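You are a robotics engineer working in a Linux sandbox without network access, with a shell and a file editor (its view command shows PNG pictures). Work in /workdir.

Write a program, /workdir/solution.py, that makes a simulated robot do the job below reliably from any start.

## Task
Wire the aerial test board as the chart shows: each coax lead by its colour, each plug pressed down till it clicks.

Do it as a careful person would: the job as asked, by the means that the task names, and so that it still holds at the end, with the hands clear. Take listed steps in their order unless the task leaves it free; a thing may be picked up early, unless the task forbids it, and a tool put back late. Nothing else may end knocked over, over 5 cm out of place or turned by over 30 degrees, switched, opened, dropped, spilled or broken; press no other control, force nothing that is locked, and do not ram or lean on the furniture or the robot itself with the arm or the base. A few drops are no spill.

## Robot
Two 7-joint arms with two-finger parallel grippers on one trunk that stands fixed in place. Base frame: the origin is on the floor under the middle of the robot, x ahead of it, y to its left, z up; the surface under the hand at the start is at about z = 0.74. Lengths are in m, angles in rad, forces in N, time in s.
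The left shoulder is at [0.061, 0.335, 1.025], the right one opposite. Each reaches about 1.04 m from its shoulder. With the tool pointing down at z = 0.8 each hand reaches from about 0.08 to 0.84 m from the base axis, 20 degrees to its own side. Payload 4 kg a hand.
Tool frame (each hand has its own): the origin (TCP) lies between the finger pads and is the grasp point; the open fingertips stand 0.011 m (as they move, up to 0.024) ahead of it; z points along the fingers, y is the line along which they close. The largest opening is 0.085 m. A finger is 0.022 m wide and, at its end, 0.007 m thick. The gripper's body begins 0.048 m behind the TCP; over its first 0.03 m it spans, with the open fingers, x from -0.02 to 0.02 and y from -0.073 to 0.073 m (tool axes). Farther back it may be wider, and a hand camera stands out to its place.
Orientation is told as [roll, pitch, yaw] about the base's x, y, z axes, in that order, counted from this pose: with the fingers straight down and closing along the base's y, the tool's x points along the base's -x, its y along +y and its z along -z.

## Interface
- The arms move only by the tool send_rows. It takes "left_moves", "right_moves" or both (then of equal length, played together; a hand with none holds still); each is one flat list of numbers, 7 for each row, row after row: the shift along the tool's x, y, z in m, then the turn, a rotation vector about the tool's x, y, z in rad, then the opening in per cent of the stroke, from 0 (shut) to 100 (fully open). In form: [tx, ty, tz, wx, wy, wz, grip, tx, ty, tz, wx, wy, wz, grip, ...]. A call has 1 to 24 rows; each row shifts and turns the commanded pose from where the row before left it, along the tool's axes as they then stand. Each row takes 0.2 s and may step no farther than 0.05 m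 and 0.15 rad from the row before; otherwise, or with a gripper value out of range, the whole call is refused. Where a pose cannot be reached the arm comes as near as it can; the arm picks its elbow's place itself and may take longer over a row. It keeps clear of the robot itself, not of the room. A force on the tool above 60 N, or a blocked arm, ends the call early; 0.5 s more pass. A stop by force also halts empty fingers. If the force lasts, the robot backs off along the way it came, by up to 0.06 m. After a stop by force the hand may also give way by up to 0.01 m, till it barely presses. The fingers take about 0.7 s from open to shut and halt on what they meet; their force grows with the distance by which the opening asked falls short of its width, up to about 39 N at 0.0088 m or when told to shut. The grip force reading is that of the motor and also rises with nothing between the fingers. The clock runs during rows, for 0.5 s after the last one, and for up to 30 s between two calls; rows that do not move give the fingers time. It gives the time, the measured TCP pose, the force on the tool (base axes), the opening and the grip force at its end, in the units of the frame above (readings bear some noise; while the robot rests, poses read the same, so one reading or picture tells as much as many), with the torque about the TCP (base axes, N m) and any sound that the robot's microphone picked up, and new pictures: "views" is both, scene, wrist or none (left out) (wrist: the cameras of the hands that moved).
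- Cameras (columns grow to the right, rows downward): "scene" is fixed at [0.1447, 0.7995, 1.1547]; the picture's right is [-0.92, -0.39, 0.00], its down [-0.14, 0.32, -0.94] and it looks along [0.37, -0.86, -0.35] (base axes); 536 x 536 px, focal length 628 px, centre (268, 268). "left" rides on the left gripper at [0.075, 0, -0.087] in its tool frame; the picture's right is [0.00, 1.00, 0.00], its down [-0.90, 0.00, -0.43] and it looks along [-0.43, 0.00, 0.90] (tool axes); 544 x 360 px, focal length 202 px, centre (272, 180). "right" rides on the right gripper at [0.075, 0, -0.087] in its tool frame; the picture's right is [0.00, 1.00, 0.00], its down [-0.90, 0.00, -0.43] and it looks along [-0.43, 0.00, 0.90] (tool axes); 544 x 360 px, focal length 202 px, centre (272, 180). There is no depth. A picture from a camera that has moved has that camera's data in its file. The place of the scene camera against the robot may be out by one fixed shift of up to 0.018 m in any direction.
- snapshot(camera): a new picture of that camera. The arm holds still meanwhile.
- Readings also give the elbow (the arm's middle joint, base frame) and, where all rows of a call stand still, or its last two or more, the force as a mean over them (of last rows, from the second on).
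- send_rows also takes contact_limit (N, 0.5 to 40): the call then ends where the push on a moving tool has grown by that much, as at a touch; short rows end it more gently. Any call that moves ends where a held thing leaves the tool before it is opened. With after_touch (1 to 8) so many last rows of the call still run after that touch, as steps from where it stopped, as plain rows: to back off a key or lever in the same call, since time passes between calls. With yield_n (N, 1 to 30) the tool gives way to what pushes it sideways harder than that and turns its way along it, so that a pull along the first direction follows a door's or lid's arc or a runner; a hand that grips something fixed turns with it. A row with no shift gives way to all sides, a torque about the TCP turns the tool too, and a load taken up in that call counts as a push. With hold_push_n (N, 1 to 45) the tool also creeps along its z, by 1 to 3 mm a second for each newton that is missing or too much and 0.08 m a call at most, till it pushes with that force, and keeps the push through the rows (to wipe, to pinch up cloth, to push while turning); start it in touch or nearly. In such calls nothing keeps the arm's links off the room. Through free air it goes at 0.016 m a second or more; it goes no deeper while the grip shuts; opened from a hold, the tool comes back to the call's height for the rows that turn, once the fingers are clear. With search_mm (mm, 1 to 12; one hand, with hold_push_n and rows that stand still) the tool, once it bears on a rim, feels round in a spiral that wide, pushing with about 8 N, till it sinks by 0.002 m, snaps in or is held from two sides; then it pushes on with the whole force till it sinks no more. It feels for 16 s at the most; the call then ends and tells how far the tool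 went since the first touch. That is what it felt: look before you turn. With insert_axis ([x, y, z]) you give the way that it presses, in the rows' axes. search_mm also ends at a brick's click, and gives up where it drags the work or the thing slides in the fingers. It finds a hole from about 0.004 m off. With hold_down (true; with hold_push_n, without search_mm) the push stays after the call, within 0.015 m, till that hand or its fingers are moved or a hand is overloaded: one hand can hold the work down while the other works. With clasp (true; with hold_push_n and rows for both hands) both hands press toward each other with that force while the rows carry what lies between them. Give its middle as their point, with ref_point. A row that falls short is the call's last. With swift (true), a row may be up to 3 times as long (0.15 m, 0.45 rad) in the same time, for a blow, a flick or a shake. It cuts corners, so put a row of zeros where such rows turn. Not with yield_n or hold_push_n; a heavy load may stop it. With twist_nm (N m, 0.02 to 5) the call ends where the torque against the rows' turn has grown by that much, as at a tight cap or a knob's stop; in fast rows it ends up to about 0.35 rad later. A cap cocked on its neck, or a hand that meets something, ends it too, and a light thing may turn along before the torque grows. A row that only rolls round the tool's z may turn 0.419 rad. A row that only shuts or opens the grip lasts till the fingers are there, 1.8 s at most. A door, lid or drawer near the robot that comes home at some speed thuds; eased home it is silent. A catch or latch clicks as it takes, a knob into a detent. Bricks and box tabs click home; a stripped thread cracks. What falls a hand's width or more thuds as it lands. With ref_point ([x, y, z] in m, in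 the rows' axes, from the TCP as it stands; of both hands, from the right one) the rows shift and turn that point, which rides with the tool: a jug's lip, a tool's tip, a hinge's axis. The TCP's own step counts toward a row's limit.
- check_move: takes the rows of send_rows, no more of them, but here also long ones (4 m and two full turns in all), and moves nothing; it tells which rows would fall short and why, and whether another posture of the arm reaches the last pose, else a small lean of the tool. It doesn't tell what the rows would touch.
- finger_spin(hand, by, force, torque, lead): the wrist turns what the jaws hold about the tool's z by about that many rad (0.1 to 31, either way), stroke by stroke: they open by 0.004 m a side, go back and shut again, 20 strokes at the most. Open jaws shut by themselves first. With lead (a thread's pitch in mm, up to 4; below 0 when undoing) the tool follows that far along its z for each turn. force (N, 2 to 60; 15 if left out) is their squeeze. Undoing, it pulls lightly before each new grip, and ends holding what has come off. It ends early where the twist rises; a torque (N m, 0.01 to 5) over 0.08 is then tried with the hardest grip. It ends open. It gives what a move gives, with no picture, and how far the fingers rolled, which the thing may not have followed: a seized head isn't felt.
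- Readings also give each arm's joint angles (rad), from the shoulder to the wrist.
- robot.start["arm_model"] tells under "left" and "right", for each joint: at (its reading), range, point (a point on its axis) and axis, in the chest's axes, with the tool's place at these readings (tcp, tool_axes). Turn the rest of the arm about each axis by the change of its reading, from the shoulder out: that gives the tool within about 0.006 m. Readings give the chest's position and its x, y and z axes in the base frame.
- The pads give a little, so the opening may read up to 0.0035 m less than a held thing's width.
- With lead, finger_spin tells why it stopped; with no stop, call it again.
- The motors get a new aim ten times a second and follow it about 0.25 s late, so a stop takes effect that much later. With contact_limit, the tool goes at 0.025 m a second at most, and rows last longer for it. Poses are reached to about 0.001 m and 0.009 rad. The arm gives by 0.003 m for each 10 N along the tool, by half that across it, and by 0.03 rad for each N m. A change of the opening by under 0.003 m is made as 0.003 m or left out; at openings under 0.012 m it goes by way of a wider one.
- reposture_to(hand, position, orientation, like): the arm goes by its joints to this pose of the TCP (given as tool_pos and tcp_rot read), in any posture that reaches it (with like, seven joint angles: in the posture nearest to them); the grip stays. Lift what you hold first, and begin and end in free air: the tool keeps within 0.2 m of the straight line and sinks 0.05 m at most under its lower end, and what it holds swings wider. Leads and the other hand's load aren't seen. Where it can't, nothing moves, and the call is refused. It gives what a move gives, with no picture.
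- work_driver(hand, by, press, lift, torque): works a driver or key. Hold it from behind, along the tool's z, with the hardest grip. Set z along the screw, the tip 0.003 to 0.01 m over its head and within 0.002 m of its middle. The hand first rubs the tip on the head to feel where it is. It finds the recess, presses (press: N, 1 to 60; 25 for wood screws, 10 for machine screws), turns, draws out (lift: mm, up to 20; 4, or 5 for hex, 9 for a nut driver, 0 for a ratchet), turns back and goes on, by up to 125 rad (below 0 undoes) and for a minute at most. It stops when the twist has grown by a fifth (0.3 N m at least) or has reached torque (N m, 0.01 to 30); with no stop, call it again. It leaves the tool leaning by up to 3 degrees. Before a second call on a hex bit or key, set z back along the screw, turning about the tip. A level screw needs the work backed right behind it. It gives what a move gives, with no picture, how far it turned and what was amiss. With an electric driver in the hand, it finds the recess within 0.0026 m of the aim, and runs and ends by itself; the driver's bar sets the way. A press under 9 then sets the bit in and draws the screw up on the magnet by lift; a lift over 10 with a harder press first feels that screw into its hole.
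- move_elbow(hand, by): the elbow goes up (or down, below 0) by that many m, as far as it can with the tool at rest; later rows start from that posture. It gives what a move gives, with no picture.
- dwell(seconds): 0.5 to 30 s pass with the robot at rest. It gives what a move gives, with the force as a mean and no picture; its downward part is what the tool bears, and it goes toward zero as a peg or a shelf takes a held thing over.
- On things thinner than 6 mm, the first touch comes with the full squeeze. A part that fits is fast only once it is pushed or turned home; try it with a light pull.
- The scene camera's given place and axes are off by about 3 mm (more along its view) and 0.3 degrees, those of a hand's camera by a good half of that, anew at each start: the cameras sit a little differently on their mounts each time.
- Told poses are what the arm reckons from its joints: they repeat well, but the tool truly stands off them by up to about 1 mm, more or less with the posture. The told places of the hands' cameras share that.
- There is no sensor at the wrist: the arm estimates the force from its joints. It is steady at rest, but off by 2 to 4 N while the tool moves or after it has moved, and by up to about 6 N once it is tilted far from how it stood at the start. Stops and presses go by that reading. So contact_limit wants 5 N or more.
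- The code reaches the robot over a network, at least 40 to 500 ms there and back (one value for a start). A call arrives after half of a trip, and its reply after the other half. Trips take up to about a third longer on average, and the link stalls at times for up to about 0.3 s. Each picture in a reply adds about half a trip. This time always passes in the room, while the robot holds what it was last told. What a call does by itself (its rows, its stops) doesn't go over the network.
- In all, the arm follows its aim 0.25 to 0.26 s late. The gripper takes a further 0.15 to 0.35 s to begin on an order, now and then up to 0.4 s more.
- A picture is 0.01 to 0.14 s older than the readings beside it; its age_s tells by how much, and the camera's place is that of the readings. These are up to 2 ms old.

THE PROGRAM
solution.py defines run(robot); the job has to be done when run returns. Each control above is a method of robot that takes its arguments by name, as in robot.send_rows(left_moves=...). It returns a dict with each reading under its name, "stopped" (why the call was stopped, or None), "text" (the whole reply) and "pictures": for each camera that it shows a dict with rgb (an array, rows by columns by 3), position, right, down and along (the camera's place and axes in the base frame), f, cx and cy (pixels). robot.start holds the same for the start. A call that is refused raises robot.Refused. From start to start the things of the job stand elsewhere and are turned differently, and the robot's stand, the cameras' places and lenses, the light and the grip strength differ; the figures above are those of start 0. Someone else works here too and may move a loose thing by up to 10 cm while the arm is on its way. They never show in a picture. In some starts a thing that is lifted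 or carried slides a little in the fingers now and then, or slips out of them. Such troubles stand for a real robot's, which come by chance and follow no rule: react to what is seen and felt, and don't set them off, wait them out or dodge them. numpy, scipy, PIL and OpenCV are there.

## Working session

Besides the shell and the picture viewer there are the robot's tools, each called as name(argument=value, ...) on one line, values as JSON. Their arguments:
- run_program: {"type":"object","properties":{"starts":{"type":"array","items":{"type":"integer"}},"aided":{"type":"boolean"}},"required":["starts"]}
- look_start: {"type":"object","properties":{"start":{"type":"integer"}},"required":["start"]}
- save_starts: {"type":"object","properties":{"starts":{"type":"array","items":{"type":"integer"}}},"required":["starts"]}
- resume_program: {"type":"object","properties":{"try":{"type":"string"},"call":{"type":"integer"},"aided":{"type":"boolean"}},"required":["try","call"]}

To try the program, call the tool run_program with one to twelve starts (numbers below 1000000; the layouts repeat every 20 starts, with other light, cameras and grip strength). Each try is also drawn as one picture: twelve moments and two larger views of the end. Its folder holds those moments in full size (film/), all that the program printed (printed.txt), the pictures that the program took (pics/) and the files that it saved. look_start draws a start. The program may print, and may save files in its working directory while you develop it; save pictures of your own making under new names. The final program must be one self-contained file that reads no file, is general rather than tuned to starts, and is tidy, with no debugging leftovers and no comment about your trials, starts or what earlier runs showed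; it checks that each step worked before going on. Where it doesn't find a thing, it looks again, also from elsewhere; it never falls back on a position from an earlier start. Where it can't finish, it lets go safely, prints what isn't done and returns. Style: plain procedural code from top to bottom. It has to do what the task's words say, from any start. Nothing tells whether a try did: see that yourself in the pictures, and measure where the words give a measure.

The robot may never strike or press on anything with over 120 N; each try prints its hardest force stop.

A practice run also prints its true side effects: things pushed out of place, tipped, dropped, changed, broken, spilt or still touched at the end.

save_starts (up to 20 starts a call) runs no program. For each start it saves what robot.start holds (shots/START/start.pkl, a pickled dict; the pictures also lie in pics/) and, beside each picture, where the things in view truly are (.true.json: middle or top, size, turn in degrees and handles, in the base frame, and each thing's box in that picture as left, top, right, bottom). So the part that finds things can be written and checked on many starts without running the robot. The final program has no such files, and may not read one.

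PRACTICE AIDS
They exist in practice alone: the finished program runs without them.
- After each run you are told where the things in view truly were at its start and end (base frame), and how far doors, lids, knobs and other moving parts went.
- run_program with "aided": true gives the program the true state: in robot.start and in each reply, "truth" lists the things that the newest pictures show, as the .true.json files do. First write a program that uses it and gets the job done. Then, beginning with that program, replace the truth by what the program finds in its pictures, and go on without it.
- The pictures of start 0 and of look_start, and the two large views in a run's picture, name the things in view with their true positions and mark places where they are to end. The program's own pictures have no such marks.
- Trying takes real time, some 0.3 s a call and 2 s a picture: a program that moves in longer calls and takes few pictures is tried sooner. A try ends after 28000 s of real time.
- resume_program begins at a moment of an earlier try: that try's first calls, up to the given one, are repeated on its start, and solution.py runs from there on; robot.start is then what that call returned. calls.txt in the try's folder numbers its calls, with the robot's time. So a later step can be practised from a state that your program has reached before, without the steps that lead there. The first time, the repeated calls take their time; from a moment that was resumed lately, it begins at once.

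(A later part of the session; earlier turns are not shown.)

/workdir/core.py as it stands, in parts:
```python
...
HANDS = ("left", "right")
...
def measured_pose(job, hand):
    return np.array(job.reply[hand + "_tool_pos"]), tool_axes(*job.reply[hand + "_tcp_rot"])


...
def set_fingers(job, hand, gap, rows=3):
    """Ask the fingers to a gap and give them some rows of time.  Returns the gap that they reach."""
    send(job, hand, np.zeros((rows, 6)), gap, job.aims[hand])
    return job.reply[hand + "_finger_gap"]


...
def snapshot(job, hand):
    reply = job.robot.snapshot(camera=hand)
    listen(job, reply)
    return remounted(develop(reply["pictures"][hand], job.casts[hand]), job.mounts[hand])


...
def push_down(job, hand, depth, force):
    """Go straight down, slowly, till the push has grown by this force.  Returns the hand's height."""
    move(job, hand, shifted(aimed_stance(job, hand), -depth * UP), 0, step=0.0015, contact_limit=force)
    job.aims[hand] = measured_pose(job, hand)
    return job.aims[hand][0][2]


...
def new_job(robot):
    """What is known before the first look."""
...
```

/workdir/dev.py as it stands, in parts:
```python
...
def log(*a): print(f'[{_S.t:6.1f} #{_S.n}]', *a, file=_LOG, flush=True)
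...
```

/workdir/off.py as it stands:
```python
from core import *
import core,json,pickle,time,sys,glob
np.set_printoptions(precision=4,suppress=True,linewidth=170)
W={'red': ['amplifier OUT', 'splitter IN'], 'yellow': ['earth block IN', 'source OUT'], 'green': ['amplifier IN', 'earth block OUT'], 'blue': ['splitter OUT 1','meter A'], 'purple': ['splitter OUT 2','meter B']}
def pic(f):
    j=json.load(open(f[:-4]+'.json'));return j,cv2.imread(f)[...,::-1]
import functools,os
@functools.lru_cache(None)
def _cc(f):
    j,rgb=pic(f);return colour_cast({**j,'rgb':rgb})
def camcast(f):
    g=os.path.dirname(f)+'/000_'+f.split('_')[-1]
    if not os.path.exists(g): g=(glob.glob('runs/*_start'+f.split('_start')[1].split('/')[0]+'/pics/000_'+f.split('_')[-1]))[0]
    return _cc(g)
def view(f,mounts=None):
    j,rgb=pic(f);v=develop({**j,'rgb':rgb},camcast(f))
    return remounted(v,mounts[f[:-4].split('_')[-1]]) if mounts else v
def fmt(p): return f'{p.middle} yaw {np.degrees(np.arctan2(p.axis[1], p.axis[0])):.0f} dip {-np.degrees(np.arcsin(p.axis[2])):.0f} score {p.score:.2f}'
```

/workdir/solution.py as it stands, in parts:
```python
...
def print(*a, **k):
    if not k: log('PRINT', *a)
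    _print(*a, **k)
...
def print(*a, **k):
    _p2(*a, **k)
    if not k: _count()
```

```bash
cd /workdir && python3 pp.py -b 060 | cut -c1-220
```

```text
## 060_start312
#55 pur [r0.14 b+7 t-47 d21] R metB c7.6 45/31>-60- REF OK-1
#92 blu R splOUT1 c6.1 38/54>-45 land-108 nat-27 REF OK-1
#241 red L ampOUT c5.1 31/19>15 land84 nat+21 F F F !plug did not go into its socket
#297 red [r0.27 b-5 t+100 d16] L ampOUT c13.6 31/4>15 land84 nat+21 !plug no longer lies where it was
#306 red [r0.27 b-3 t+86 d16] L ampOUT c13.6 38/-10>15 land84 nat+21 ROOM !something was in the fingers' wa
#328 red [r0.26 b-4 t+90 d9] CORD
#416 gre NONE NONE NONE NONE L ampIN c9.1 38/-6>-135 land126 nat+9 OK-0
#458 gre [r0.12 b+37 t-21 d16] L earOUT c2.8 38/-75>0+ F OK-1 CHECKED 10 {'amplifier OUT': (-1.5, [0.0]), 'splitter IN': ( !done: all leads are wired as the
## 060_start313
#237 red L ampOUT c10.5 38/-48>15 land84 nat+21 !plug no longer lies where it was
#247 red [r0.23 b+19 t+53 d48] L ampOUT c8.0 45/-43>15 land84 nat+21 !plug no longer lies where it was
#256 red [r0.24 b+17 t+67 d-0] L ampOUT c12.2 31/-51>15 land84 nat+21 !plug no longer lies where it was
#268 red [r0.23 b+19 t+49 d-5] CORD
#399 gre [r0.13 b+1 t-2 d15] L earOUT c9.7 31/-98>15+ !plug was not gripped cleanly
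#423 gre L earOUT c4.8 31/-131>15+ OK-1 CHECKED 10 {'amplifier OUT': (-14.0, [0.0]), 'splitter IN':  !done: all leads are wired as the
## 060_start314
#91 blu R splOUT1 c6.4 31/-13>-30 land-102 nat-18 F F F !plug did not go into its socket
#401 gre [r0.14 b+19 t-33 d14] R earOUT c2.9 38/-87>0+ OK-2 CHECKED 10 {'splitter IN': (-1.8, [0.0]), 'amplifier OUT': ( !done: all leads are wired as the
## 060_start315
#358 gre [r0.11 b+18 t-40 d14] L earOUT c4.1 45/-94>-0+ OK-1 CHECKED 10 {'splitter IN': (-1.2, [0.0]), 'amplifier OUT': ( !done: all leads are wired as the
## 060_start316
#357 gre [r0.13 b+25 t-25 d14] R earOUT c3.4 45/-79>0+ F OK-2 CHECKED 10 {'splitter IN': (-0.8, [0.0]), 'amplifier OUT': ( !done: all leads are wired as the
## 060_start317
#272 red [r0.17 b-8 t+37 d16] L splIN c11.3 38/-59>0+ ROOM !something was in the fingers' wa
#366 gre [r0.14 b-7 t+35 d12] L earOUT c3.2 38/-73>-0+ OK-1 CHECKED 10 {'splitter IN': (0.7, [0.0]), 'amplifier OUT': (- !done: all leads are wired as the
## 060_start318
#357 gre [r0.12 b+35 t+77 d18] L earOUT c3.1 45/-31>-0+ OK-1 CHECKED 10 {'amplifier OUT': (-2.0, [0.0]), 'splitter IN': ( !done: all leads are wired as the
## 060_start319
#342 gre [r0.10 b+48 t-28 d20] R earOUT c3.5 38/-81>0+ OK-2 CHECKED 10 {'splitter IN': (-0.0, [0.0]), 'amplifier OUT': ( !done: all leads are wired as the
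## 060_start320
#54 pur [r0.02 b-18 t-10 d-7] - - - AGAIN R splOUT2 c3.8 45/-105>-45 land-48 nat-27 pop#85 OK0
#426 gre [r0.11 b-21 t+52 d26] L earOUT c3.5 38/-44>-0+ OK-0 CHECKED 10 {'splitter IN': (0.5, [0.0]), 'amplifier OUT': (- !done: all leads are wired as the
## 060_start331
#340 gre [r0.09 b-6 t+50 d14] L earOUT c18.1 31/-88>-345- F F R OK29 CHECKED 10 {'splitter IN': (-1.5, [0.0]), 'amplifier OUT': ( !done: all leads are wired as the
## 060_start340
#340 gre [r0.12 b-17 t+48 d33] L earOUT c8.7 38/-48>0+ OK-1 CHECKED 10 {'splitter IN': (-0.7, [0.0]), 'amplifier OUT': ( !done: all leads are wired as the
## 060_start360
#54 pur - - - - AGAIN R splOUT2 c3.8 45/-105>-45 land-48 nat-27 pop#86 OK-0
#382 gre [r0.12 b-14 t+48 d26] L earOUT c8.2 38/-48>-0+ OK-1 CHECKED 10 {'splitter IN': (-1.3, [0.0]), 'amplifier OUT': ( !done: all leads are wired as the
```

```bash
cd /workdir && sed -n 95,117p runs/060_start340/log.txt | sed 's/ Q \[.*//' | cut -c1-260; ls runs/060_start340 runs/060_start340/pics | head -40; cat pp.py | head -40
```

```text
[ 160.9 #74] OTHER [ 0.47  -0.235  0.794] rel [ 0.1371  0.0288 -0.0232] yaw -223.0 dip 90
[ 160.9 #74] INHAND off [-0.8 -0.4 -0. ] dip 28 want 27
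[ 162.6 #75]    repo r [0.4652, -0.3213, 0.9006] [ 0.  0. 65.] F [-0.4, 0.2, 0.0] gap 0.0148 G 24.8  
[ 165.1 #76]    repo r [0.5723, -0.2453, 0.8943] [ -0. -17.  97.] F [0.2, 1.1, 0.7] gap 0.0148 G 24.7  
[ 167.4 #77]    repo r [0.616, -0.2031, 0.8808] [ -0. -59. 105.] F [-0.3, 0.8, 0.4] gap 0.0148 G 24.5  
[ 168.4 #78]    repo r [0.605, -0.1615, 0.8596] [ -0. -59. 105.] F [-0.7, 1.0, 0.5] gap 0.0148 G 24.7  
[ 169.3 #79]    repo r [0.6052, -0.1615, 0.8475] [ -0. -59. 105.] F [0.1, 1.5, 1.5] gap 0.0148 G 24.5  
[ 169.3 #80]    snap right pic 19 []
[ 169.3 #80] shift purple [ 0.6001 -0.1424  0.8397] [-0.0025  0.4392]
[ 169.3 #80] SLIDE -2.5
[ 169.3 #80] OTHER [ 0.47  -0.235  0.794] rel [-0.0355  0.1497 -0.0535] yaw -223.0 dip 90
[ 169.3 #80] INHAND off [-0.5  0.   0.2] dip 90 want 90
[ 170.9 #81]    send r [0.605, -0.1615, 0.8327] [ -0. -59. 105.] F [-1.0, 1.7, 1.7] gap 0.0148 G 25.0  
[ 173.7 #82]    send r [0.6053, -0.1619, 0.8249] [ -0. -59. 105.] F [-0.5, 2.7, 1.9] gap 0.0148 G 25.0  stopped in row 10 (right hand): the force on the tool changed by as much as was asked; the commanded pose now lies on the row's line, as far along as the to
[ 173.7 #82] FEEL_ {'hold_push_n': 9, 'search_mm': 3}
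[ 190.9 #83]    send r [0.6043, -0.1609, 0.823] [ -3. -60. 108.] F [1.5, 7.2, 9.3] gap 0.0148 G 24.9  the right tool went since the first touch: [-0.0011, 0.0012, -0.0017]
[ 191.8 #84]    repo r [0.6048, -0.1603, 0.8235] [  0. -59. 105.] F [-1.1, 4.4, 1.7] gap 0.0148 G 24.9  
[ 195.2 #85]    send r [0.605, -0.1605, 0.8201] [ -0. -60. 106.] F [-2.1, 3.5, 1.0] gap 0.0148 G 24.8  heard: snap | stopped in row 14 (right hand): the force on the tool changed by as much as was asked; the commanded pose now lies on the row's line, as far al
[ 195.2 #85] PRESSED off [-0.1  0.8  0.3] 
[ 197.3 #86]    send r [0.6049, -0.1629, 0.819] [  0. -59. 105.] F [-1.4, 2.1, 1.1] gap 0.0319 G 0.0  
[ 198.7 #87]    send r [0.6151, -0.2009, 0.8425] [  0. -59. 105.] F [-1.5, 2.1, 0.8] gap 0.0319 G 0.1  
[ 200.1 #88]    send r [0.6244, -0.2323, 0.9232] [  0. -59. 105.] F [-0.6, 2.2, 1.2] gap 0.0319 G 0.1  
[ 202.2 #89]    send r [0.6244, -0.232, 0.9234] [  0. -59. 105.] F [-0.5, 1.3, 1.2] gap 0.0851 G 0.1  
runs/060_start340:
calls.txt
film
film.png
log.txt
pics
printed.txt
solution.py
state_125.pkl
state_159.pkl
state_196.pkl
state_21.pkl
state_232.pkl
state_268.pkl
state_307.pkl
state_340.pkl
state_53.pkl
state_89.pkl

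runs/060_start340/pics:
000_left.json
000_left.png
000_right.json
000_right.png
000_scene.json
000_scene.png
005_left.json
005_left.png
008_left.json
008_left.png
012_left.json
012_left.png
019_right.json
019_right.png
021_right.json
021_right.png
025_right.json
025_right.png
028_right.json
028_right.png
import sys,re,glob,numpy as np
# per-plug summary: pp.py run... ; one line per advance_lead
SH={'amplifier ':'amp','earth block ':'ear','splitter ':'spl','source ':'src','meter ':'met'}
def arr(s): return np.array(s.split(),float)
W=lambda a:(a+180)%360-180
ONLYBAD='-b' in sys.argv
for a in [x for x in sys.argv[1:] if x[0]!='-']:
  for f in sorted(glob.glob(f'runs/{a}*/log.txt')):
    print('##',f.split('/')[1]);txt=open(f).read();prev=None
    for blk in re.split(r'(?=\[ *[\d.]+ #\d+\] === SEAT)',txt)[1:]:
        m=re.match(r'\[ *[\d.]+ #(\d+)\] === SEAT (\w+)',blk);out=[f'#{m[1]} {m[2][:3]}'];c=m[2];bad=False
        n=len(re.findall(r'FOUND',blk));first=True
        for l in blk.split('\n'):
            if (m:=re.search(r'FOUND none',l)): out.append('-')
            elif (m:=re.search(r'FOUND \w+ \[(.*?)\] yaw (\S+) dip (\S+)',l)):
                if prev and prev[0]==c and first:
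                    d=arr(m[1])[:2]-prev[1];out.append('[r%.2f b%+.0f t%+.0f d%s]'%(np.hypot(*d),W(np.degrees(np.arctan2(d[1],d[0]))-prev[2]),W(float(m[2])-prev[2]),m[3]));first=False
            elif 'PLAN NONE' in l: out.append('NONE');bad=True
            elif (m:=re.search(r'PLAN (\w)\w+ (.*?) tilt (\S+) cost (\S+) lean (\S+) gyaw (\S+) yaw (\S+) gap \S+ land (None|\[.*?\]).*bend (\S+) top ?(?:\[(.*?)\])?',l)):
                s=m[2]
                for k,v in SH.items(): s=s.replace(k,v)
                o=f'{m[1].upper()} {s.replace(" ","")} c{m[4]} {m[5]}/{m[6]}>{m[7]}';prev=None;o+={'1':'+','-1':'-'}.get(re.search(r'sense (\S+)',l+' sense 0')[1],'')
                if m[8]!='None' and m[10]:
                    d=arr(m[8][1:-1])-arr(m[10]);b=np.degrees(np.arctan2(d[1],d[0]));o+=' land%.0f nat%+.0f'%(b,W(float(m[7])+float(m[9])-b));prev=(c,arr(m[10]),b)
                out.append(o)
            elif 'AGAIN' in l: out.append('AGAIN');bad=True
            elif (m:=re.search(r'SLIDE (\S+)',l)):
                if abs(float(m[1]))>3: out.append('s'+m[1])
            elif 'CORDPLAN' in l: out.append('CORD');bad=True
            elif 'SHOVED' in l: out.append('SH');bad=True
            elif 'PUSHED' in l: out.append('PUSHED');bad=True
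            elif 'MAKEROOM' in l: out.append('ROOM')
            elif 'FEEL_' in l: out.append('F')
            elif 'ROCK_' in l: out.append('R')
            elif (m:=re.search(r'PRESSED off \[(.*?)\]',l)): out.append('UNCL' if 'UNCL' in l else 'OK%.0f'%arr(m[1])[2]);bad|='UNCL' in l
            elif 'REPRESS' in l: out.append(l[l.index('REPRESS'):]);bad=True
            elif (m:=re.search(r'PRINT (?:\w+ lead: )?(?:the )?(.*)',l)): out.append('!'+m[1][:32]);bad=True
            elif 'CHECKED' in l: out.append(l[l.index('CHECKED'):][:60])
            elif 'REFUSED' in l: out+=['REF']*(out[-1]!='REF');bad=True
            elif (m:=re.search(r'#(\d+)\].*(pop|thud|Error|left the tool|above 60|blocked)',l)): out.append(m[2]+'#'+m[1]);bad=True
```

```bash
cd /workdir && sed -n 80,90p runs/060_start340/calls.txt | cut -c1-150; cat core.py > solution.py; cat >> solution.py <<'EOF'

def run(robot):
    job = new_job(robot) if 'arm_model' in robot.start and 'left' in robot.start.get('pictures', {}) else SimpleNamespace(robot=robot, reply=robot.start, clicks=0, pops=0)
    job.aims = {hand: measured_pose(job, hand) for hand in HANDS}
    def show(tag):
        r = robot.snapshot(camera='right')
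        print(tag, job.reply['right_tool_pos'], job.reply['right_ft_force'], [(t['centre'], t['tilt']) for t in r['truth'] if t['name'] == 'purple coax plug'])
    show('start')
    for force in (10, 15, 20):
        push_down(job, 'right', 0.006, force); show(force)
    set_fingers(job, 'right', 0.032, 5); show('open')
EOF
```

```text
80 169.3 s snapshot
81 170.9 s send_rows
82 173.7 s send_rows
83 190.9 s send_rows
84 191.8 s reposture_to
85 195.2 s send_rows
86 197.3 s send_rows
87 198.7 s send_rows
88 200.1 s send_rows
89 202.2 s send_rows
90 205.3 s reposture_to
```

resume_program(try="060_start340", call=85, aided=true)

```text
start 340: the program ran to its end; ended at 203 s after 9 calls; force stops 0; side effects: none; picture: runs/061_start340/film.png
truly, at the start (base frame, m): yellow coax lead middle [0.466, 0.192, 0.743]; yellow coax plug middle [0.365, 0.203, 0.747], turned -84.0 degrees; yellow coax plug middle [0.369, 0.16, 0.747], turned -84.0 degrees; green coax lead middle [0.573, 0.23, 0.743]; green coax plug middle [0.477, 0.194, 0.747], turned -57.0 degrees; green coax plug middle [0.502, 0.158, 0.747], turned -57.0 degrees; red coax lead middle [0.609, 0.338, 0.743]; red coax plug middle [0.527, 0.399, 0.747], turned -114.0 degrees; red coax plug middle [0.509, 0.359, 0.747], turned -114.0 degrees; blue coax lead middle [0.526, -0.473, 0.743]; blue coax plug middle [0.427, -0.446, 0.747], turned -93.0 degrees; blue coax plug middle [0.425, -0.49, 0.747], turned -93.0 degrees; purple coax lead middle [0.454, -0.271, 0.75]; purple coax plug middle [0.354, -0.245, 0.747], turned -65.0 degrees; purple coax plug middle [0.372, -0.285, 0.747], turned -65.0 degrees; wiring chart middle [0.78, -0.071, 0.873], turned -91.0 degrees
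truly, at the end (base frame, m): yellow coax lead middle [0.466, 0.192, 0.743]; yellow coax plug middle [0.365, 0.203, 0.747], turned -84.0 degrees; yellow coax plug middle [0.369, 0.16, 0.747], turned -84.0 degrees; green coax lead middle [0.573, 0.23, 0.743]; green coax plug middle [0.477, 0.194, 0.747], turned -57.0 degrees; green coax plug middle [0.502, 0.158, 0.747], turned -57.0 degrees; red coax lead middle [0.609, 0.338, 0.743]; red coax plug middle [0.527, 0.399, 0.747], turned -114.0 degrees; red coax plug middle [0.509, 0.359, 0.747], turned -114.0 degrees; blue coax lead middle [0.526, -0.473, 0.743]; blue coax plug middle [0.427, -0.446, 0.747], turned -93.0 degrees; blue coax plug middle [0.425, -0.49, 0.747], turned -93.0 degrees; purple coax lead middle [0.551, -0.218, 0.876]; purple coax plug middle [0.47, -0.235, 0.794], turned -133.0 degrees; purple coax plug middle [0.6, -0.142, 0.814], turned -44.0 degrees; wiring chart middle [0.78, -0.071, 0.873], turned -91.0 degrees
start [0.605, -0.1606, 0.8199] [-2.1, 3.5, 1.0] [([0.47, -0.235, 0.794], 0), ([0.6, -0.142, 0.814], 3)]
10 [0.605, -0.1607, 0.8199] [-3.9, 2.4, 9.8] [([0.47, -0.235, 0.794], 0), ([0.6, -0.142, 0.814], 3)]
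15 [0.6053, -0.1606, 0.8197] [-6.1, 1.7, 19.2] [([0.47, -0.235, 0.794], 0), ([0.6, -0.142, 0.813], 3)]
20 [0.6054, -0.1608, 0.8195] [-8.9, -0.1, 28.7] [([0.47, -0.235, 0.794], 0), ([0.6, -0.142, 0.813], 3)]
open [0.6055, -0.1608, 0.8196] [-2.0, 1.4, 0.1] [([0.47, -0.235, 0.794], 0), ([0.6, -0.142, 0.814], 3)]
```

```bash
cd /workdir && cat > x3.py <<'EOF'

def run(robot):
    job = SimpleNamespace(robot=robot, reply=robot.start, clicks=0, pops=0)
    job.aims = {hand: measured_pose(job, hand) for hand in HANDS}
    def show(tag):
        r = robot.snapshot(camera='right')
        print(tag, r['time_s'], job.reply['right_tool_pos'], np.degrees(job.reply['right_tcp_rot']).round(1), job.reply['right_ft_force'], job.reply['right_wrist_torque'], [(t['centre'], t['tilt']) for t in r['truth'] if t['name'] == 'purple coax plug' and t['centre'][2] > .8], job.clicks, job.pops)
    show('start')
    yaw = np.radians(105); h = 'right'
    EXP
    set_fingers(job, 'right', 0.032, 5); show('open')
EOF
cat > mk3.sh <<'EOF'
#!/bin/bash
cd /workdir; python3 - "$1" <<'EOT'
import sys
open('solution.py','w').write(open('core.py').read()+open('x3.py').read().replace('EXP',sys.argv[1].replace('\n','\n    ')))
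EOT
EOF
chmod +x mk3.sh; ./mk3.sh "lean_down(job, h, np.zeros((6,3)), 0, hold_push_n=18, yield_n=2); show('yield')
for d in ((0.0015,0),(-0.003,0),(0.0015,0),(0,0.0015),(0,-0.003),(0,0.0015)):
    lean_down(job, h, np.outer([.5,.5,0], turned(UP, yaw) @ np.r_[d,0]), 0, hold_push_n=18); show(d)"
```

```text
(no output)
```

resume_program(try="060_start340", call=85, aided=true)

```text
start 340: the program crashed; ended at 195 s after 1 calls; force stops 0; side effects: rig purple lead b is still touched; picture: runs/062_start340/film.png
truly, at the start (base frame, m): yellow coax lead middle [0.466, 0.192, 0.743]; yellow coax plug middle [0.365, 0.203, 0.747], turned -84.0 degrees; yellow coax plug middle [0.369, 0.16, 0.747], turned -84.0 degrees; green coax lead middle [0.573, 0.23, 0.743]; green coax plug middle [0.477, 0.194, 0.747], turned -57.0 degrees; green coax plug middle [0.502, 0.158, 0.747], turned -57.0 degrees; red coax lead middle [0.609, 0.338, 0.743]; red coax plug middle [0.527, 0.399, 0.747], turned -114.0 degrees; red coax plug middle [0.509, 0.359, 0.747], turned -114.0 degrees; blue coax lead middle [0.526, -0.473, 0.743]; blue coax plug middle [0.427, -0.446, 0.747], turned -93.0 degrees; blue coax plug middle [0.425, -0.49, 0.747], turned -93.0 degrees; purple coax lead middle [0.454, -0.271, 0.75]; purple coax plug middle [0.354, -0.245, 0.747], turned -65.0 degrees; purple coax plug middle [0.372, -0.285, 0.747], turned -65.0 degrees; wiring chart middle [0.78, -0.071, 0.873], turned -91.0 degrees
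truly, at the end (base frame, m): yellow coax lead middle [0.466, 0.192, 0.743]; yellow coax plug middle [0.365, 0.203, 0.747], turned -84.0 degrees; yellow coax plug middle [0.369, 0.16, 0.747], turned -84.0 degrees; green coax lead middle [0.573, 0.23, 0.743]; green coax plug middle [0.477, 0.194, 0.747], turned -57.0 degrees; green coax plug middle [0.502, 0.158, 0.747], turned -57.0 degrees; red coax lead middle [0.609, 0.338, 0.743]; red coax plug middle [0.527, 0.399, 0.747], turned -114.0 degrees; red coax plug middle [0.509, 0.359, 0.747], turned -114.0 degrees; blue coax lead middle [0.526, -0.473, 0.743]; blue coax plug middle [0.427, -0.446, 0.747], turned -93.0 degrees; blue coax plug middle [0.425, -0.49, 0.747], turned -93.0 degrees; purple coax lead middle [0.551, -0.218, 0.876]; purple coax plug middle [0.47, -0.235, 0.794], turned -133.0 degrees; purple coax plug middle [0.6, -0.142, 0.814], turned -44.0 degrees; wiring chart middle [0.78, -0.071, 0.873], turned -91.0 degrees
Traceback (most recent call last):
  File "solution.py", line 1770, in run
    show('start')
    ~~~~^^^^^^^^^
  File "solution.py", line 1769, in show
    print(tag, r['time_s'], job.reply['right_tool_pos'], np.degrees(job.reply['right_tcp_rot']).round(1), job.reply['right_ft_force'], job.reply['right_wrist_torque'], [(t['centre'], t['tilt']) for t in r['truth'] if t['name'] == 'purple coax plug' and t['centre'][2] > .8], job.clicks, job.pops)
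               ~^^^^^^^^^^
KeyError: 'time_s'
```

```bash
cd /workdir && sed -i "s/r\['time_s'\]/job.reply['time_s']/" x3.py solution.py
```

```text
(no output)
```

resume_program(try="060_start340", call=85, aided=true)

```text
start 340: the program ran to its end; ended at 207 s after 17 calls; force stops 0; side effects: none; picture: runs/063_start340/film.png
truly, at the start (base frame, m): yellow coax lead middle [0.466, 0.192, 0.743]; yellow coax plug middle [0.365, 0.203, 0.747], turned -84.0 degrees; yellow coax plug middle [0.369, 0.16, 0.747], turned -84.0 degrees; green coax lead middle [0.573, 0.23, 0.743]; green coax plug middle [0.477, 0.194, 0.747], turned -57.0 degrees; green coax plug middle [0.502, 0.158, 0.747], turned -57.0 degrees; red coax lead middle [0.609, 0.338, 0.743]; red coax plug middle [0.527, 0.399, 0.747], turned -114.0 degrees; red coax plug middle [0.509, 0.359, 0.747], turned -114.0 degrees; blue coax lead middle [0.526, -0.473, 0.743]; blue coax plug middle [0.427, -0.446, 0.747], turned -93.0 degrees; blue coax plug middle [0.425, -0.49, 0.747], turned -93.0 degrees; purple coax lead middle [0.454, -0.271, 0.75]; purple coax plug middle [0.354, -0.245, 0.747], turned -65.0 degrees; purple coax plug middle [0.372, -0.285, 0.747], turned -65.0 degrees; wiring chart middle [0.78, -0.071, 0.873], turned -91.0 degrees
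truly, at the end (base frame, m): yellow coax lead middle [0.466, 0.192, 0.743]; yellow coax plug middle [0.365, 0.203, 0.747], turned -84.0 degrees; yellow coax plug middle [0.369, 0.16, 0.747], turned -84.0 degrees; green coax lead middle [0.573, 0.23, 0.743]; green coax plug middle [0.477, 0.194, 0.747], turned -57.0 degrees; green coax plug middle [0.502, 0.158, 0.747], turned -57.0 degrees; red coax lead middle [0.609, 0.338, 0.743]; red coax plug middle [0.527, 0.399, 0.747], turned -114.0 degrees; red coax plug middle [0.509, 0.359, 0.747], turned -114.0 degrees; blue coax lead middle [0.526, -0.473, 0.743]; blue coax plug middle [0.427, -0.446, 0.747], turned -93.0 degrees; blue coax plug middle [0.425, -0.49, 0.747], turned -93.0 degrees; purple coax lead middle [0.551, -0.218, 0.876]; purple coax plug middle [0.47, -0.235, 0.794], turned -133.0 degrees; purple coax plug middle [0.6, -0.142, 0.814], turned -45.0 degrees; wiring chart middle [0.78, -0.071, 0.873], turned -91.0 degrees
start 195.2 [0.605, -0.1606, 0.8199] [ -0.4 -59.8 105.8] [-2.1, 3.5, 1.0] [-0.04, 0.21, -0.03] [([0.6, -0.142, 0.814], 3)] 0 0
yield 197.0 [0.605, -0.161, 0.8196] [ -0.9 -60.4 105.8] [-2.4, 1.0, 18.4] [0.1, 0.32, -0.08] [([0.6, -0.142, 0.814], 3)] 0 0
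(0.0015, 0) 198.3 [0.6049, -0.1609, 0.8197] [ -1.  -60.4 105.9] [-1.8, -0.4, 18.5] [0.1, 0.31, -0.02] [([0.6, -0.142, 0.814], 3)] 0 0
(-0.003, 0) 199.5 [0.605, -0.161, 0.8196] [ -0.9 -60.5 105.9] [-2.7, 3.0, 17.9] [0.11, 0.32, -0.07] [([0.6, -0.142, 0.814], 3)] 0 0
(0.0015, 0) 200.8 [0.605, -0.161, 0.8196] [ -1.  -60.5 106. ] [-2.3, 1.3, 18.3] [0.13, 0.31, -0.03] [([0.6, -0.142, 0.814], 3)] 0 0
(0, 0.0015) 202.1 [0.6049, -0.161, 0.8197] [ -1.3 -60.4 106.2] [0.7, 2.3, 17.4] [0.15, 0.27, -0.06] [([0.6, -0.142, 0.814], 3)] 0 0
(0, -0.003) 203.3 [0.6051, -0.161, 0.8196] [ -0.6 -60.5 105.7] [-4.8, 0.2, 18.6] [0.15, 0.36, -0.01] [([0.6, -0.142, 0.814], 3)] 0 0
(0, 0.0015) 204.6 [0.605, -0.161, 0.8196] [ -0.9 -60.4 105.9] [-1.5, 1.4, 16.8] [0.12, 0.32, 0.01] [([0.6, -0.142, 0.814], 3)] 0 0
open 207.3 [0.605, -0.161, 0.8197] [ -0.7 -60.4 105.7] [-0.6, 0.9, 0.9] [-0.06, 0.13, 0.02] [([0.6, -0.142, 0.814], 3)] 0 0
```

```bash
cd /workdir && ./mk3.sh "lean_down(job, h, np.zeros((4,3)), 0, hold_push_n=20); show('hold')
for d in ((0.006,0),(-0.012,0),(0.006,0),(0,0.006),(0,-0.012),(0,0.006)):
    lean_down(job, h, np.outer([.25,.25,.25,.25,0], turned(UP, yaw) @ np.r_[d,0]), 0, hold_push_n=20); show(d)"
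```

```text
(no output)
```

resume_program(try="060_start340", call=85, aided=true)

```text
start 340: the program ran to its end; ended at 209 s after 17 calls; force stops 0; side effects: none; picture: runs/064_start340/film.png
truly, at the start (base frame, m): yellow coax lead middle [0.466, 0.192, 0.743]; yellow coax plug middle [0.365, 0.203, 0.747], turned -84.0 degrees; yellow coax plug middle [0.369, 0.16, 0.747], turned -84.0 degrees; green coax lead middle [0.573, 0.23, 0.743]; green coax plug middle [0.477, 0.194, 0.747], turned -57.0 degrees; green coax plug middle [0.502, 0.158, 0.747], turned -57.0 degrees; red coax lead middle [0.609, 0.338, 0.743]; red coax plug middle [0.527, 0.399, 0.747], turned -114.0 degrees; red coax plug middle [0.509, 0.359, 0.747], turned -114.0 degrees; blue coax lead middle [0.526, -0.473, 0.743]; blue coax plug middle [0.427, -0.446, 0.747], turned -93.0 degrees; blue coax plug middle [0.425, -0.49, 0.747], turned -93.0 degrees; purple coax lead middle [0.454, -0.271, 0.75]; purple coax plug middle [0.354, -0.245, 0.747], turned -65.0 degrees; purple coax plug middle [0.372, -0.285, 0.747], turned -65.0 degrees; wiring chart middle [0.78, -0.071, 0.873], turned -91.0 degrees
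truly, at the end (base frame, m): yellow coax lead middle [0.466, 0.192, 0.743]; yellow coax plug middle [0.365, 0.203, 0.747], turned -84.0 degrees; yellow coax plug middle [0.369, 0.16, 0.747], turned -84.0 degrees; green coax lead middle [0.573, 0.23, 0.743]; green coax plug middle [0.477, 0.194, 0.747], turned -57.0 degrees; green coax plug middle [0.502, 0.158, 0.747], turned -57.0 degrees; red coax lead middle [0.609, 0.338, 0.743]; red coax plug middle [0.527, 0.399, 0.747], turned -114.0 degrees; red coax plug middle [0.509, 0.359, 0.747], turned -114.0 degrees; blue coax lead middle [0.526, -0.473, 0.743]; blue coax plug middle [0.427, -0.446, 0.747], turned -93.0 degrees; blue coax plug middle [0.425, -0.49, 0.747], turned -93.0 degrees; purple coax lead middle [0.551, -0.218, 0.876]; purple coax plug middle [0.47, -0.235, 0.794], turned -133.0 degrees; purple coax plug middle [0.6, -0.142, 0.814], turned -45.0 degrees; wiring chart middle [0.78, -0.071, 0.873], turned -91.0 degrees
start 195.2 [0.605, -0.1606, 0.8199] [ -0.4 -59.8 105.8] [-2.1, 3.5, 1.0] [-0.04, 0.21, -0.03] [([0.6, -0.142, 0.814], 3)] 0 0
hold 196.6 [0.605, -0.1608, 0.8197] [ -0.7 -60.1 105.9] [-6.3, 1.5, 19.4] [0.2, 0.4, -0.02] [([0.6, -0.142, 0.814], 3)] 0 0
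(0.006, 0) 198.3 [0.605, -0.1607, 0.8198] [ -0.6 -59.9 105.8] [-6.0, -4.5, 20.7] [0.12, 0.41, 0.1] [([0.6, -0.142, 0.813], 3)] 0 0
(-0.012, 0) 199.9 [0.6051, -0.161, 0.8195] [ -0.6 -60.6 105.9] [-6.4, 9.3, 18.5] [0.31, 0.45, -0.11] [([0.6, -0.142, 0.813], 3)] 0 0
(0.006, 0) 201.6 [0.6051, -0.1608, 0.8196] [ -0.6 -60.3 105.9] [-5.7, 1.6, 19.7] [0.26, 0.45, 0.04] [([0.6, -0.142, 0.813], 3)] 0 0
(0, 0.006) 203.3 [0.6046, -0.161, 0.8198] [ -2.2 -60.1 106.8] [5.7, 5.8, 18.4] [0.28, 0.22, -0.12] [([0.599, -0.142, 0.814], 3)] 0 0
(0, -0.012) 204.9 [0.6056, -0.1607, 0.8196] [  1.  -60.5 105.1] [-17.3, -1.2, 22.3] [0.28, 0.61, 0.17] [([0.6, -0.142, 0.813], 3)] 0 0
(0, 0.006) 206.6 [0.6051, -0.1608, 0.8198] [ -0.3 -60.1 105.7] [-5.2, 2.6, 18.7] [0.12, 0.35, 0.09] [([0.6, -0.142, 0.813], 3)] 0 0
open 209.2 [0.6052, -0.1608, 0.8199] [-1.000e-01 -6.020e+01  1.055e+02] [-1.0, 1.8, 0.9] [-0.17, 0.02, -0.01] [([0.6, -0.142, 0.814], 3)] 0 0
```

```bash
cd /workdir && cat c.sh; W=170 ./c.sh 060_start312 255 290 | head -70
```

```text
#!/bin/bash
# c.sh run from to [grep-filter]
awk -v a=$2 -v b=$3 '{ if (match($0,/#[0-9]+\]/)) n=substr($0,RSTART+1,RLENGTH-2)+0; if (n>=a && n<=b) print }' /workdir/runs/$1/log.txt | grep -E "${4:-.}" | grep -v "snap [a-z]* pic [0-9]* \[\]" | sed -E 's/^\[ *[0-9.]+ (#[0-9]+)\]/\1/; s/ Q \[.*//; s/stopped in row [0-9]+ \([a-z ]*\): the force on the tool changed[^|]*/STOP/; s/send ([lr]) /\1 /; s/ G [0-9.]*//; s/array//g; s/ +/ /g; s/-0\. /0 /g' | cut -c1-${W:-170}
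#255 l [0.4305, 0.275, 0.7672] [ 0. 31. 19.] F [1.4, 1.3, -0.2] gap 0.0148 
#256 l [0.431, 0.2746, 0.8075] [0 31. 19.] F [1.5, 0.0, -3.2] gap 0.0148 
#257 OTHER [0.408 0.316 0.748] rel [-0.0086 0.0466 -0.0595] yaw -161.0 dip 0
#257 INHAND off [1.2 1.4 0.4] dip 0 want 0
#258 repo l [0.4256, 0.2725, 1.0001] [ 0. 11. 19.] F [0.8, 1.5, -2.5] gap 0.0148 
#259 repo l [0.4235, 0.272, 1.1106] [0 0 19.] F [-0.1, 0.5, -0.7] gap 0.0148 
#260 repo l [0.4704, 0.1937, 1.0852] [ 0. 0 15.] F [-0.5, 0.6, -0.9] gap 0.0148 
#261 repo l [0.4809, 0.1858, 0.9856] [ 0. 0 15.] F [-1.3, 0.5, -0.2] gap 0.0148 
#262 repo l [0.5227, 0.1325, 0.8863] [ 0. -8. 15.] F [-1.1, 0.3, -0.6] gap 0.0148 
#263 repo l [0.508, 0.0522, 0.8732] [ 0 -42. 15.] F [-1.6, 0.4, -1.1] gap 0.0148 
#264 repo l [0.5007, 0.0125, 0.866] [ 0 -59. 15.] F [-1.0, 0.7, -1.8] gap 0.0148 
#265 repo l [0.5001, 0.0115, 0.834] [ 0 -59. 15.] F [-0.6, 1.2, -1.9] gap 0.0148 
#266 shift red [0.5192 0.0166 0.8261] [0.001 0.8868]
#266 SLIDE 1.0
#266 OTHER [0.532 0.213 0.754] rel [ 0.0834 0.1862 -0.08 ] yaw -253.0 dip 21
#266 INHAND off [ 3. 1.5 -2.8] dip 79 want 90
#267 l [0.5005, 0.0123, 0.8218] [ 0 -59. 15.] F [-1.6, 0.1, -0.9] gap 0.0148 
#268 l [0.5007, 0.0121, 0.8167] [ 0 -59. 15.] F [-1.3, 0.5, -1.3] gap 0.0148 STOP
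#268 FEEL_ {'hold_push_n': 9, 'search_mm': 3}
#269 l [0.4944, 0.0064, 0.8103] [ 0. -60. 15.] F [-0.4, 0.2, 0.6] gap 0.0148 the left tool went since the first touch: [-0.0062, -0.0055, -0.0062] | stopped in row 5 (lef
#270 l [0.4943, 0.0062, 0.8302] [ 0. -60. 15.] F [-1.3, -0.2, -1.4] gap 0.0148 
#271 repo l [0.5012, 0.0124, 0.8334] [ 0 -59. 15.] F [-0.8, 0.3, -1.4] gap 0.0148 
#272 shift red [0.5203 0.0175 0.8255] [0.0005 0.8739]
#272 SLIDE 0.5
#272 OTHER [0.532 0.213 0.754] rel [ 0.0817 0.1858 -0.0794] yaw -253.0 dip 21
#272 INHAND off [ 2.7 0.6 -3.4] dip 79 want 90
#273 l [0.5002, 0.0124, 0.8212] [ 0 -59. 15.] F [-0.4, 0.8, -0.8] gap 0.0148 
#274 l [0.5005, 0.0126, 0.8164] [ 0 -59. 15.] F [-0.5, 1.1, -0.8] gap 0.0148 STOP
#274 FEEL_ {'hold_push_n': 9, 'search_mm': 5}
#275 l [0.4933, 0.0086, 0.8103] [ 0 -60. 15.] F [0.4, 0.2, -0.4] gap 0.0148 the left tool went since the first touch: [-0.0072, -0.0038, -0.0061] | stopped in row 5 (left
#276 l [0.4927, 0.0091, 0.8298] [ 0 -60. 15.] F [-1.0, 1.6, -1.8] gap 0.0148 
#277 repo l [0.5005, 0.0124, 0.8338] [ 0. -59. 15.] F [-0.5, 1.2, -1.7] gap 0.0148 
#278 shift red [0.5196 0.0176 0.826 ] [0 0.8663]
#278 SLIDE -0.0
#278 OTHER [0.532 0.212 0.754] rel [ 0.0821 0.1846 -0.0798] yaw -248.0 dip 14
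#278 INHAND off [ 1.9 0.4 -3.1] dip 79 want 90
#279 l [0.5003, 0.0125, 0.8204] [ 0. -59. 15.] F [-0.3, 0.5, -0.7] gap 0.0148 
#280 l [0.5006, 0.0123, 0.8165] [ 0. -59. 15.] F [-1.7, 0.9, -0.7] gap 0.0148 STOP
#280 FEEL_ {'hold_push_n': 9, 'search_mm': 8}
#281 l [0.4941, 0.0079, 0.8103] [ -1. -60. 16.] F [-0.3, 0.6, -0.8] gap 0.0148 the left tool went since the first touch: [-0.0067, -0.0043, -0.0061] | stopped in row 5 (l
#282 repo l [0.4955, 0.0094, 0.8104] [ 0. -59. 15.] F [-1.7, 1.7, -0.7] gap 0.0148 
#283 l [0.4954, 0.0092, 0.8101] [ -1. -60. 16.] F [-2.1, 1.2, 0.9] gap 0.0148 STOP
#284 repo l [0.4968, 0.0095, 0.8104] [ 0 -59. 15.] F [-6.4, -0.1, 0.9] gap 0.0148 
#285 l [0.496, 0.0092, 0.8103] [ 0 -60. 16.] F [-1.4, 1.2, 0.7] gap 0.0148 STOP
#286 repo l [0.4925, 0.0093, 0.8105] [ 0 -59. 15.] F [-0.9, 1.3, -0.2] gap 0.0148 
#287 l [0.4924, 0.009, 0.8103] [ -1. -60. 16.] F [-2.7, 1.7, 2.0] gap 0.0148 STOP
#288 l [0.4932, 0.0087, 0.8295] [ 1. -59. 15.] F [-1.6, 0.5, -1.8] gap 0.0148 
#289 repo l [0.504, 0.0321, 0.8693] [ 0 -51. 15.] F [-1.5, 0.3, -1.7] gap 0.0148 
#290 repo l [0.5157, 0.0925, 0.8793] [ 0. -25. 15.] F [-0.5, -0.2, -0.7] gap 0.0148 
```

```bash
cd /workdir && W=170 ./c.sh 060_start314 98 135 | head -70
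```

```text
#98 r [0.5434, -0.2512, 0.8473] [ 0 31. -14.] F [0.0, -0.8, -1.2] gap 0.0853 
#100 r [0.5251, -0.3287, 0.8478] [ 0. 31. -13.] F [0.2, -0.7, -1.9] gap 0.0853 
#101 SIGHT [ 0.5248 -0.2877 0.7475] yaw 167 dip -0 score 0.91 ERR [-1.2 0.3 0.5] dyaw -0 truedip 0
#102 r [0.5329, -0.2897, 0.8373] [ 0 31. -14.] F [-1.1, -1.1, -1.8] gap 0.0325 
#103 r [0.5325, -0.2895, 0.7874] [ 0 31. -14.] F [0.1, 0.1, 0.0] gap 0.0325 
#104 r [0.533, -0.2894, 0.7677] [ 0 31. -14.] F [-1.9, -0.5, -0.4] gap 0.0325 
#105 r [0.533, -0.2894, 0.7676] [ 0 31. -14.] F [-2.0, -0.5, -0.3] gap 0.0148 
#106 r [0.5326, -0.2897, 0.8071] [ 0 31. -14.] F [-1.7, -0.4, 0.2] gap 0.0148 
#107 INHAND off [0 0.2 -2. ] dip -1 want 0
#107 OTHER [ 0.515 -0.333 0.748] rel [-0.0069 -0.0462 -0.0591] yaw -194.0 dip 0
#108 repo r [0.5263, -0.2878, 1.0554] [ 0. 6. -13.] F [-1.2, -1.1, -1.3] gap 0.0148 
#109 repo r [0.4979, -0.2804, 1.11] [ 0. 0. -16.] F [0.3, 0.2, -1.3] gap 0.0148 
#110 repo r [0.3633, -0.2443, 1.0846] [ 0. 0 -30.] F [0.2, -0.2, -0.9] gap 0.0148 
#111 repo r [0.3779, -0.2397, 0.986] [ 0. 0. -30.] F [-2.3, -0.4, -1.0] gap 0.0148 
#112 repo r [0.4369, -0.1989, 0.8857] [ 0. -8. -30.] F [0.1, -0.5, -1.7] gap 0.0148 
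#113 repo r [0.4444, -0.1387, 0.8742] [ 0 -34. -30.] F [-2.7, -0.6, -0.9] gap 0.0148 
#114 repo r [0.4534, -0.0784, 0.8622] [ 0. -59. -30.] F [-1.4, -0.1, -0.7] gap 0.0148 
#115 repo r [0.4536, -0.0787, 0.8297] [ 0. -59. -30.] F [-1.2, 1.6, -0.1] gap 0.0148 
#116 shift blue [ 0.4708 -0.0885 0.8219] [0.0005 0.875 ]
#116 SLIDE 0.5
#116 INHAND off [ 0.7 0 -3.3] dip 80 want 90
#116 OTHER [ 0.457 -0.213 0.752] rel [ 0.07 -0.1146 -0.0777] yaw -136.0 dip 18
#117 r [0.453, -0.0784, 0.8176] [ 0. -59. -30.] F [-1.8, 1.4, -0.8] gap 0.0148 
#118 r [0.4527, -0.0785, 0.8112] [ 0. -59. -30.] F [-2.3, 1.2, 1.6] gap 0.0148 STOP
#118 FEEL_ {'hold_push_n': 9, 'search_mm': 3}
#119 r [0.4462, -0.0747, 0.8046] [ 0 -60. -31.] F [-0.3, 1.9, 0.8] gap 0.0148 the right tool went since the first touch: [-0.0063, 0.0036, -0.0062] | stopped in row 5 (ri
#120 repo r [0.4474, -0.0756, 0.805] [ 0 -59. -30.] F [-5.5, 1.7, 0.9] gap 0.0148 
#121 r [0.4473, -0.0757, 0.8048] [ 0 -59. -30.] F [-4.1, 2.1, 3.1] gap 0.0148 STOP
#122 repo r [0.4476, -0.076, 0.8051] [ 0. -58. -30.] F [-10.5, 2.2, 1.8] gap 0.0148 
#123 r [0.4471, -0.0758, 0.8047] [ 1. -60. -31.] F [-2.1, 1.6, 2.6] gap 0.0148 STOP
#124 repo r [0.4453, -0.0745, 0.805] [ 0. -59. -30.] F [-1.4, 1.4, 0.8] gap 0.0148 
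#125 r [0.445, -0.0737, 0.8048] [ 0. -59. -30.] F [-1.3, 1.3, 0.9] gap 0.0148 STOP
#126 r [0.4456, -0.0749, 0.8243] [ 0 -59. -30.] F [-0.9, 2.0, 0.9] gap 0.0148 
#127 repo r [0.4527, -0.0784, 0.8299] [ -1. -59. -30.] F [-1.8, 2.0, -0.9] gap 0.0148 
#128 shift blue [ 0.4698 -0.0883 0.8221] [0.0005 0.8636]
#128 SLIDE 0.5
#128 INHAND off [ 0.8 -0.3 -3.1] dip 78 want 90
#128 OTHER [ 0.454 -0.214 0.755] rel [ 0.0679 -0.1174 -0.0749] yaw -144.0 dip 28
#129 r [0.4531, -0.0791, 0.8171] [ -1. -59. -30.] F [-1.4, 2.0, 1.0] gap 0.0148 
#130 r [0.4535, -0.0788, 0.8107] [ -1. -59. -30.] F [-1.9, 2.1, 1.1] gap 0.0148 STOP
#130 FEEL_ {'hold_push_n': 9, 'search_mm': 5}
#131 r [0.4466, -0.076, 0.8046] [ 0 -60. -31.] F [-1.4, 3.4, 2.2] gap 0.0148 the right tool went since the first touch: [-0.0065, 0.0027, -0.0061] | stopped in row 5 (rig
#132 repo r [0.4474, -0.0764, 0.8051] [ 0 -59. -30.] F [-4.1, 2.2, 0.4] gap 0.0148 
#133 r [0.4473, -0.0758, 0.8049] [ 0 -59. -30.] F [-4.6, 1.4, -0.5] gap 0.0148 STOP
#134 repo r [0.4476, -0.0759, 0.805] [ -1. -59. -29.] F [-9.5, 3.6, 1.8] gap 0.0148 
#135 r [0.4471, -0.0758, 0.8047] [ 0. -60. -30.] F [-1.9, 2.0, 1.8] gap 0.0148 STOP
```

```bash
cd /workdir && cat > t_tilt3.py <<'EOF'
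import re,glob,numpy as np,sys
A=lambda s:np.array(s.split(),float)
rows=[]
for f in sorted(glob.glob('runs/0[3-9]*/log.txt')):
    if f<'runs/037': continue
    txt=open(f).read()
    for blk in re.split(r'(?=\[ *[\d.]+ #\d+\] === SEAT)',txt)[1:]:
        I=re.findall(r'#(\d+)\] INHAND off \[(.*?)\] dip (\S+) want (\S+)',blk)
        p=re.findall(r'PLAN (\w)\w+ (.*?) tilt (\S+) cost (\S+) lean (\S+) gyaw (\S+) yaw (\S+) gap (\S+) land (None|\[.*?\])',blk)
        G=re.findall(r'gap 0.01[45]\d* G (\S+)',blk)
        S=[i for i in I if float(i[3])>85]
        if p and G and S and float(I[0][3])<85:
            p=p[-1];ok='PRESSED' in blk and 'UNCLICKED' not in blk
            rows.append((f.split('/')[1],int(S[0][0]),p[8]!='None',float(p[4]),float(G[len(G)//4]),float(I[0][2])-float(I[0][3]),A(I[0][1])[2],float(S[0][2]),A(S[0][1])[2],ok,'FEEL_' in blk,float(I[0][3])))
X=np.array([r[2:] for r in rows],float);print(len(X))
for first in (1,0):
  for lean in (31,38,45):
    Q=X[(X[:,0]==first)&(X[:,1]==lean)]
    print('first' if first else 'second',lean,len(Q),'dip',np.percentile(Q[:,5],[2,10,25,50,75]).round(),'ok %.2f feel %.2f'%(Q[:,7].mean(),Q[:,8].mean()))
for lo,hi in ((0,28),(28,34),(34,40),(40,60)):
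    Q=X[(X[:,2]>=lo)&(X[:,2]<hi)];print('G',lo,hi,len(Q),'dip',np.percentile(Q[:,5],[2,10,25,50,75]).round(),'ok %.2f feel %.2f'%(Q[:,7].mean(),Q[:,8].mean()))
print('first lean G tilt0 z0 dip z ok feel want0')
for r in rows:
    if r[7]<84 or not r[9]: print(r[0],r[1],*np.round(np.array(r[2:],float),1))
EOF
python3 t_tilt3.py
```

```text
396
first 31 39 dip [80. 85. 88. 89. 89.] ok 0.90 feel 0.26
first 38 85 dip [83. 86. 89. 89. 89.] ok 1.00 feel 0.14
first 45 80 dip [83. 87. 89. 89. 89.] ok 0.99 feel 0.20
second 31 13 dip [80. 85. 85. 87. 89.] ok 1.00 feel 0.38
second 38 73 dip [83. 86. 87. 88. 88.] ok 1.00 feel 0.38
second 45 106 dip [81. 86. 87. 88. 89.] ok 0.97 feel 0.32
G 0 28 117 dip [83. 86. 87. 89. 89.] ok 0.99 feel 0.23
G 28 34 68 dip [82. 86. 88. 89. 89.] ok 0.97 feel 0.22
G 34 40 75 dip [77. 85. 87. 88. 89.] ok 0.96 feel 0.33
G 40 60 136 dip [80. 86. 87. 89. 89.] ok 0.99 feel 0.28
first lean G tilt0 z0 dip z ok feel want0
037_start75 148 1.0 45.0 30.1 9.0 -2.8 82.0 -1.8 1.0 0.0 -0.0
037_start75 203 0.0 45.0 30.0 -8.0 3.3 81.0 2.8 0.0 1.0 32.0
037_start78 199 1.0 45.0 31.9 0.0 -0.8 83.0 -1.2 0.0 1.0 0.0
037_start80 353 1.0 31.0 21.2 0.0 0.2 83.0 -1.3 0.0 1.0 0.0
037_start82 244 0.0 38.0 26.1 0.0 0.5 83.0 0.6 1.0 1.0 33.0
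037_start87 495 1.0 31.0 36.5 0.0 -1.2 85.0 -3.4 0.0 1.0 -0.0
037_start87 669 1.0 38.0 36.8 -7.0 1.9 82.0 1.6 1.0 0.0 12.0
057_start300 85 0.0 45.0 37.7 -24.0 -2.8 65.0 -2.7 0.0 1.0 11.0
057_start300 405 0.0 45.0 35.4 -15.0 1.1 72.0 1.0 0.0 1.0 15.0
060_start312 232 0.0 45.0 40.6 9.0 -1.7 81.0 -1.1 1.0 1.0 36.0
060_start312 266 1.0 31.0 41.5 0.0 0.4 79.0 -2.8 0.0 1.0 0.0
060_start312 483 0.0 38.0 40.6 10.0 -1.2 81.0 -0.3 1.0 1.0 9.0
060_start314 116 1.0 31.0 44.3 -1.0 -2.0 80.0 -3.3 0.0 1.0 0.0
060_start315 334 1.0 45.0 41.6 -13.0 0.7 74.0 0.2 1.0 1.0 0.0
060_start320 349 0.0 38.0 39.9 -5.0 3.1 83.0 2.3 1.0 1.0 17.0
060_start331 367 0.0 31.0 44.5 8.0 -1.0 79.0 -0.8 1.0 1.0 17.0
060_start340 259 1.0 38.0 24.5 0.0 -0.9 80.0 -0.4 1.0 1.0 -0.0
```

```bash
cd /workdir && cat t_v.py | head -40; cat ds.py | head -40
```

```text
from t_y import *
import time
job=state('053_start1071',352)
for calls in ((345,347),(354,356)):
    V=[view(f,job.mounts) for h,f in views_of('053_start1071',calls)]
    cl={c:table_clutter(job,V[1],c) for c in HUES}
    job.reply=pickle.load(open('runs/053_start1071/state_352.pkl','rb'))[0]['reply']
    t=time.time();r=cord_plan(job,'purple',cl,lambda:0);print(len(cl['purple']),r[0],np.array(r[2]),time.time()-t)
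from off import *
import re,os
from t_f3 import mounts
def pics(run):
    return [f for f in sorted(glob.glob(run+'/pics/*.png'),key=lambda f:int(os.path.basename(f).split('_')[0])) if not os.path.basename(f).startswith('000')]
def sights(run,key='SIGHT'):
    """(colour, files, true middle, true dip, est middle, yaw, dip)"""
    P=pics(run);out=[];last=[];colour=None
    for l in open(run+'/log.txt'):
        m=re.search(r'=== SEAT (\w+)',l)
        if m: colour=m[1]
        m=re.search(r'snap (left|right) pic (\d+)',l)
        if m: last=last[-1:]+[P[int(m[2])-1]]
        m=re.search(key+r' .*?\[(.*?)\] yaw (\S+) dip (\S+) score (\S+) ERR \[(.*?)\] dyaw \S+ truedip (\S+)',l)
        if m:
            e=np.array(m[1].split(),float);out.append((colour,list(last),e-np.array(m[5].split(),float)/1000,float(m[6]),e,float(m[2]),float(m[3])))
    return out
```

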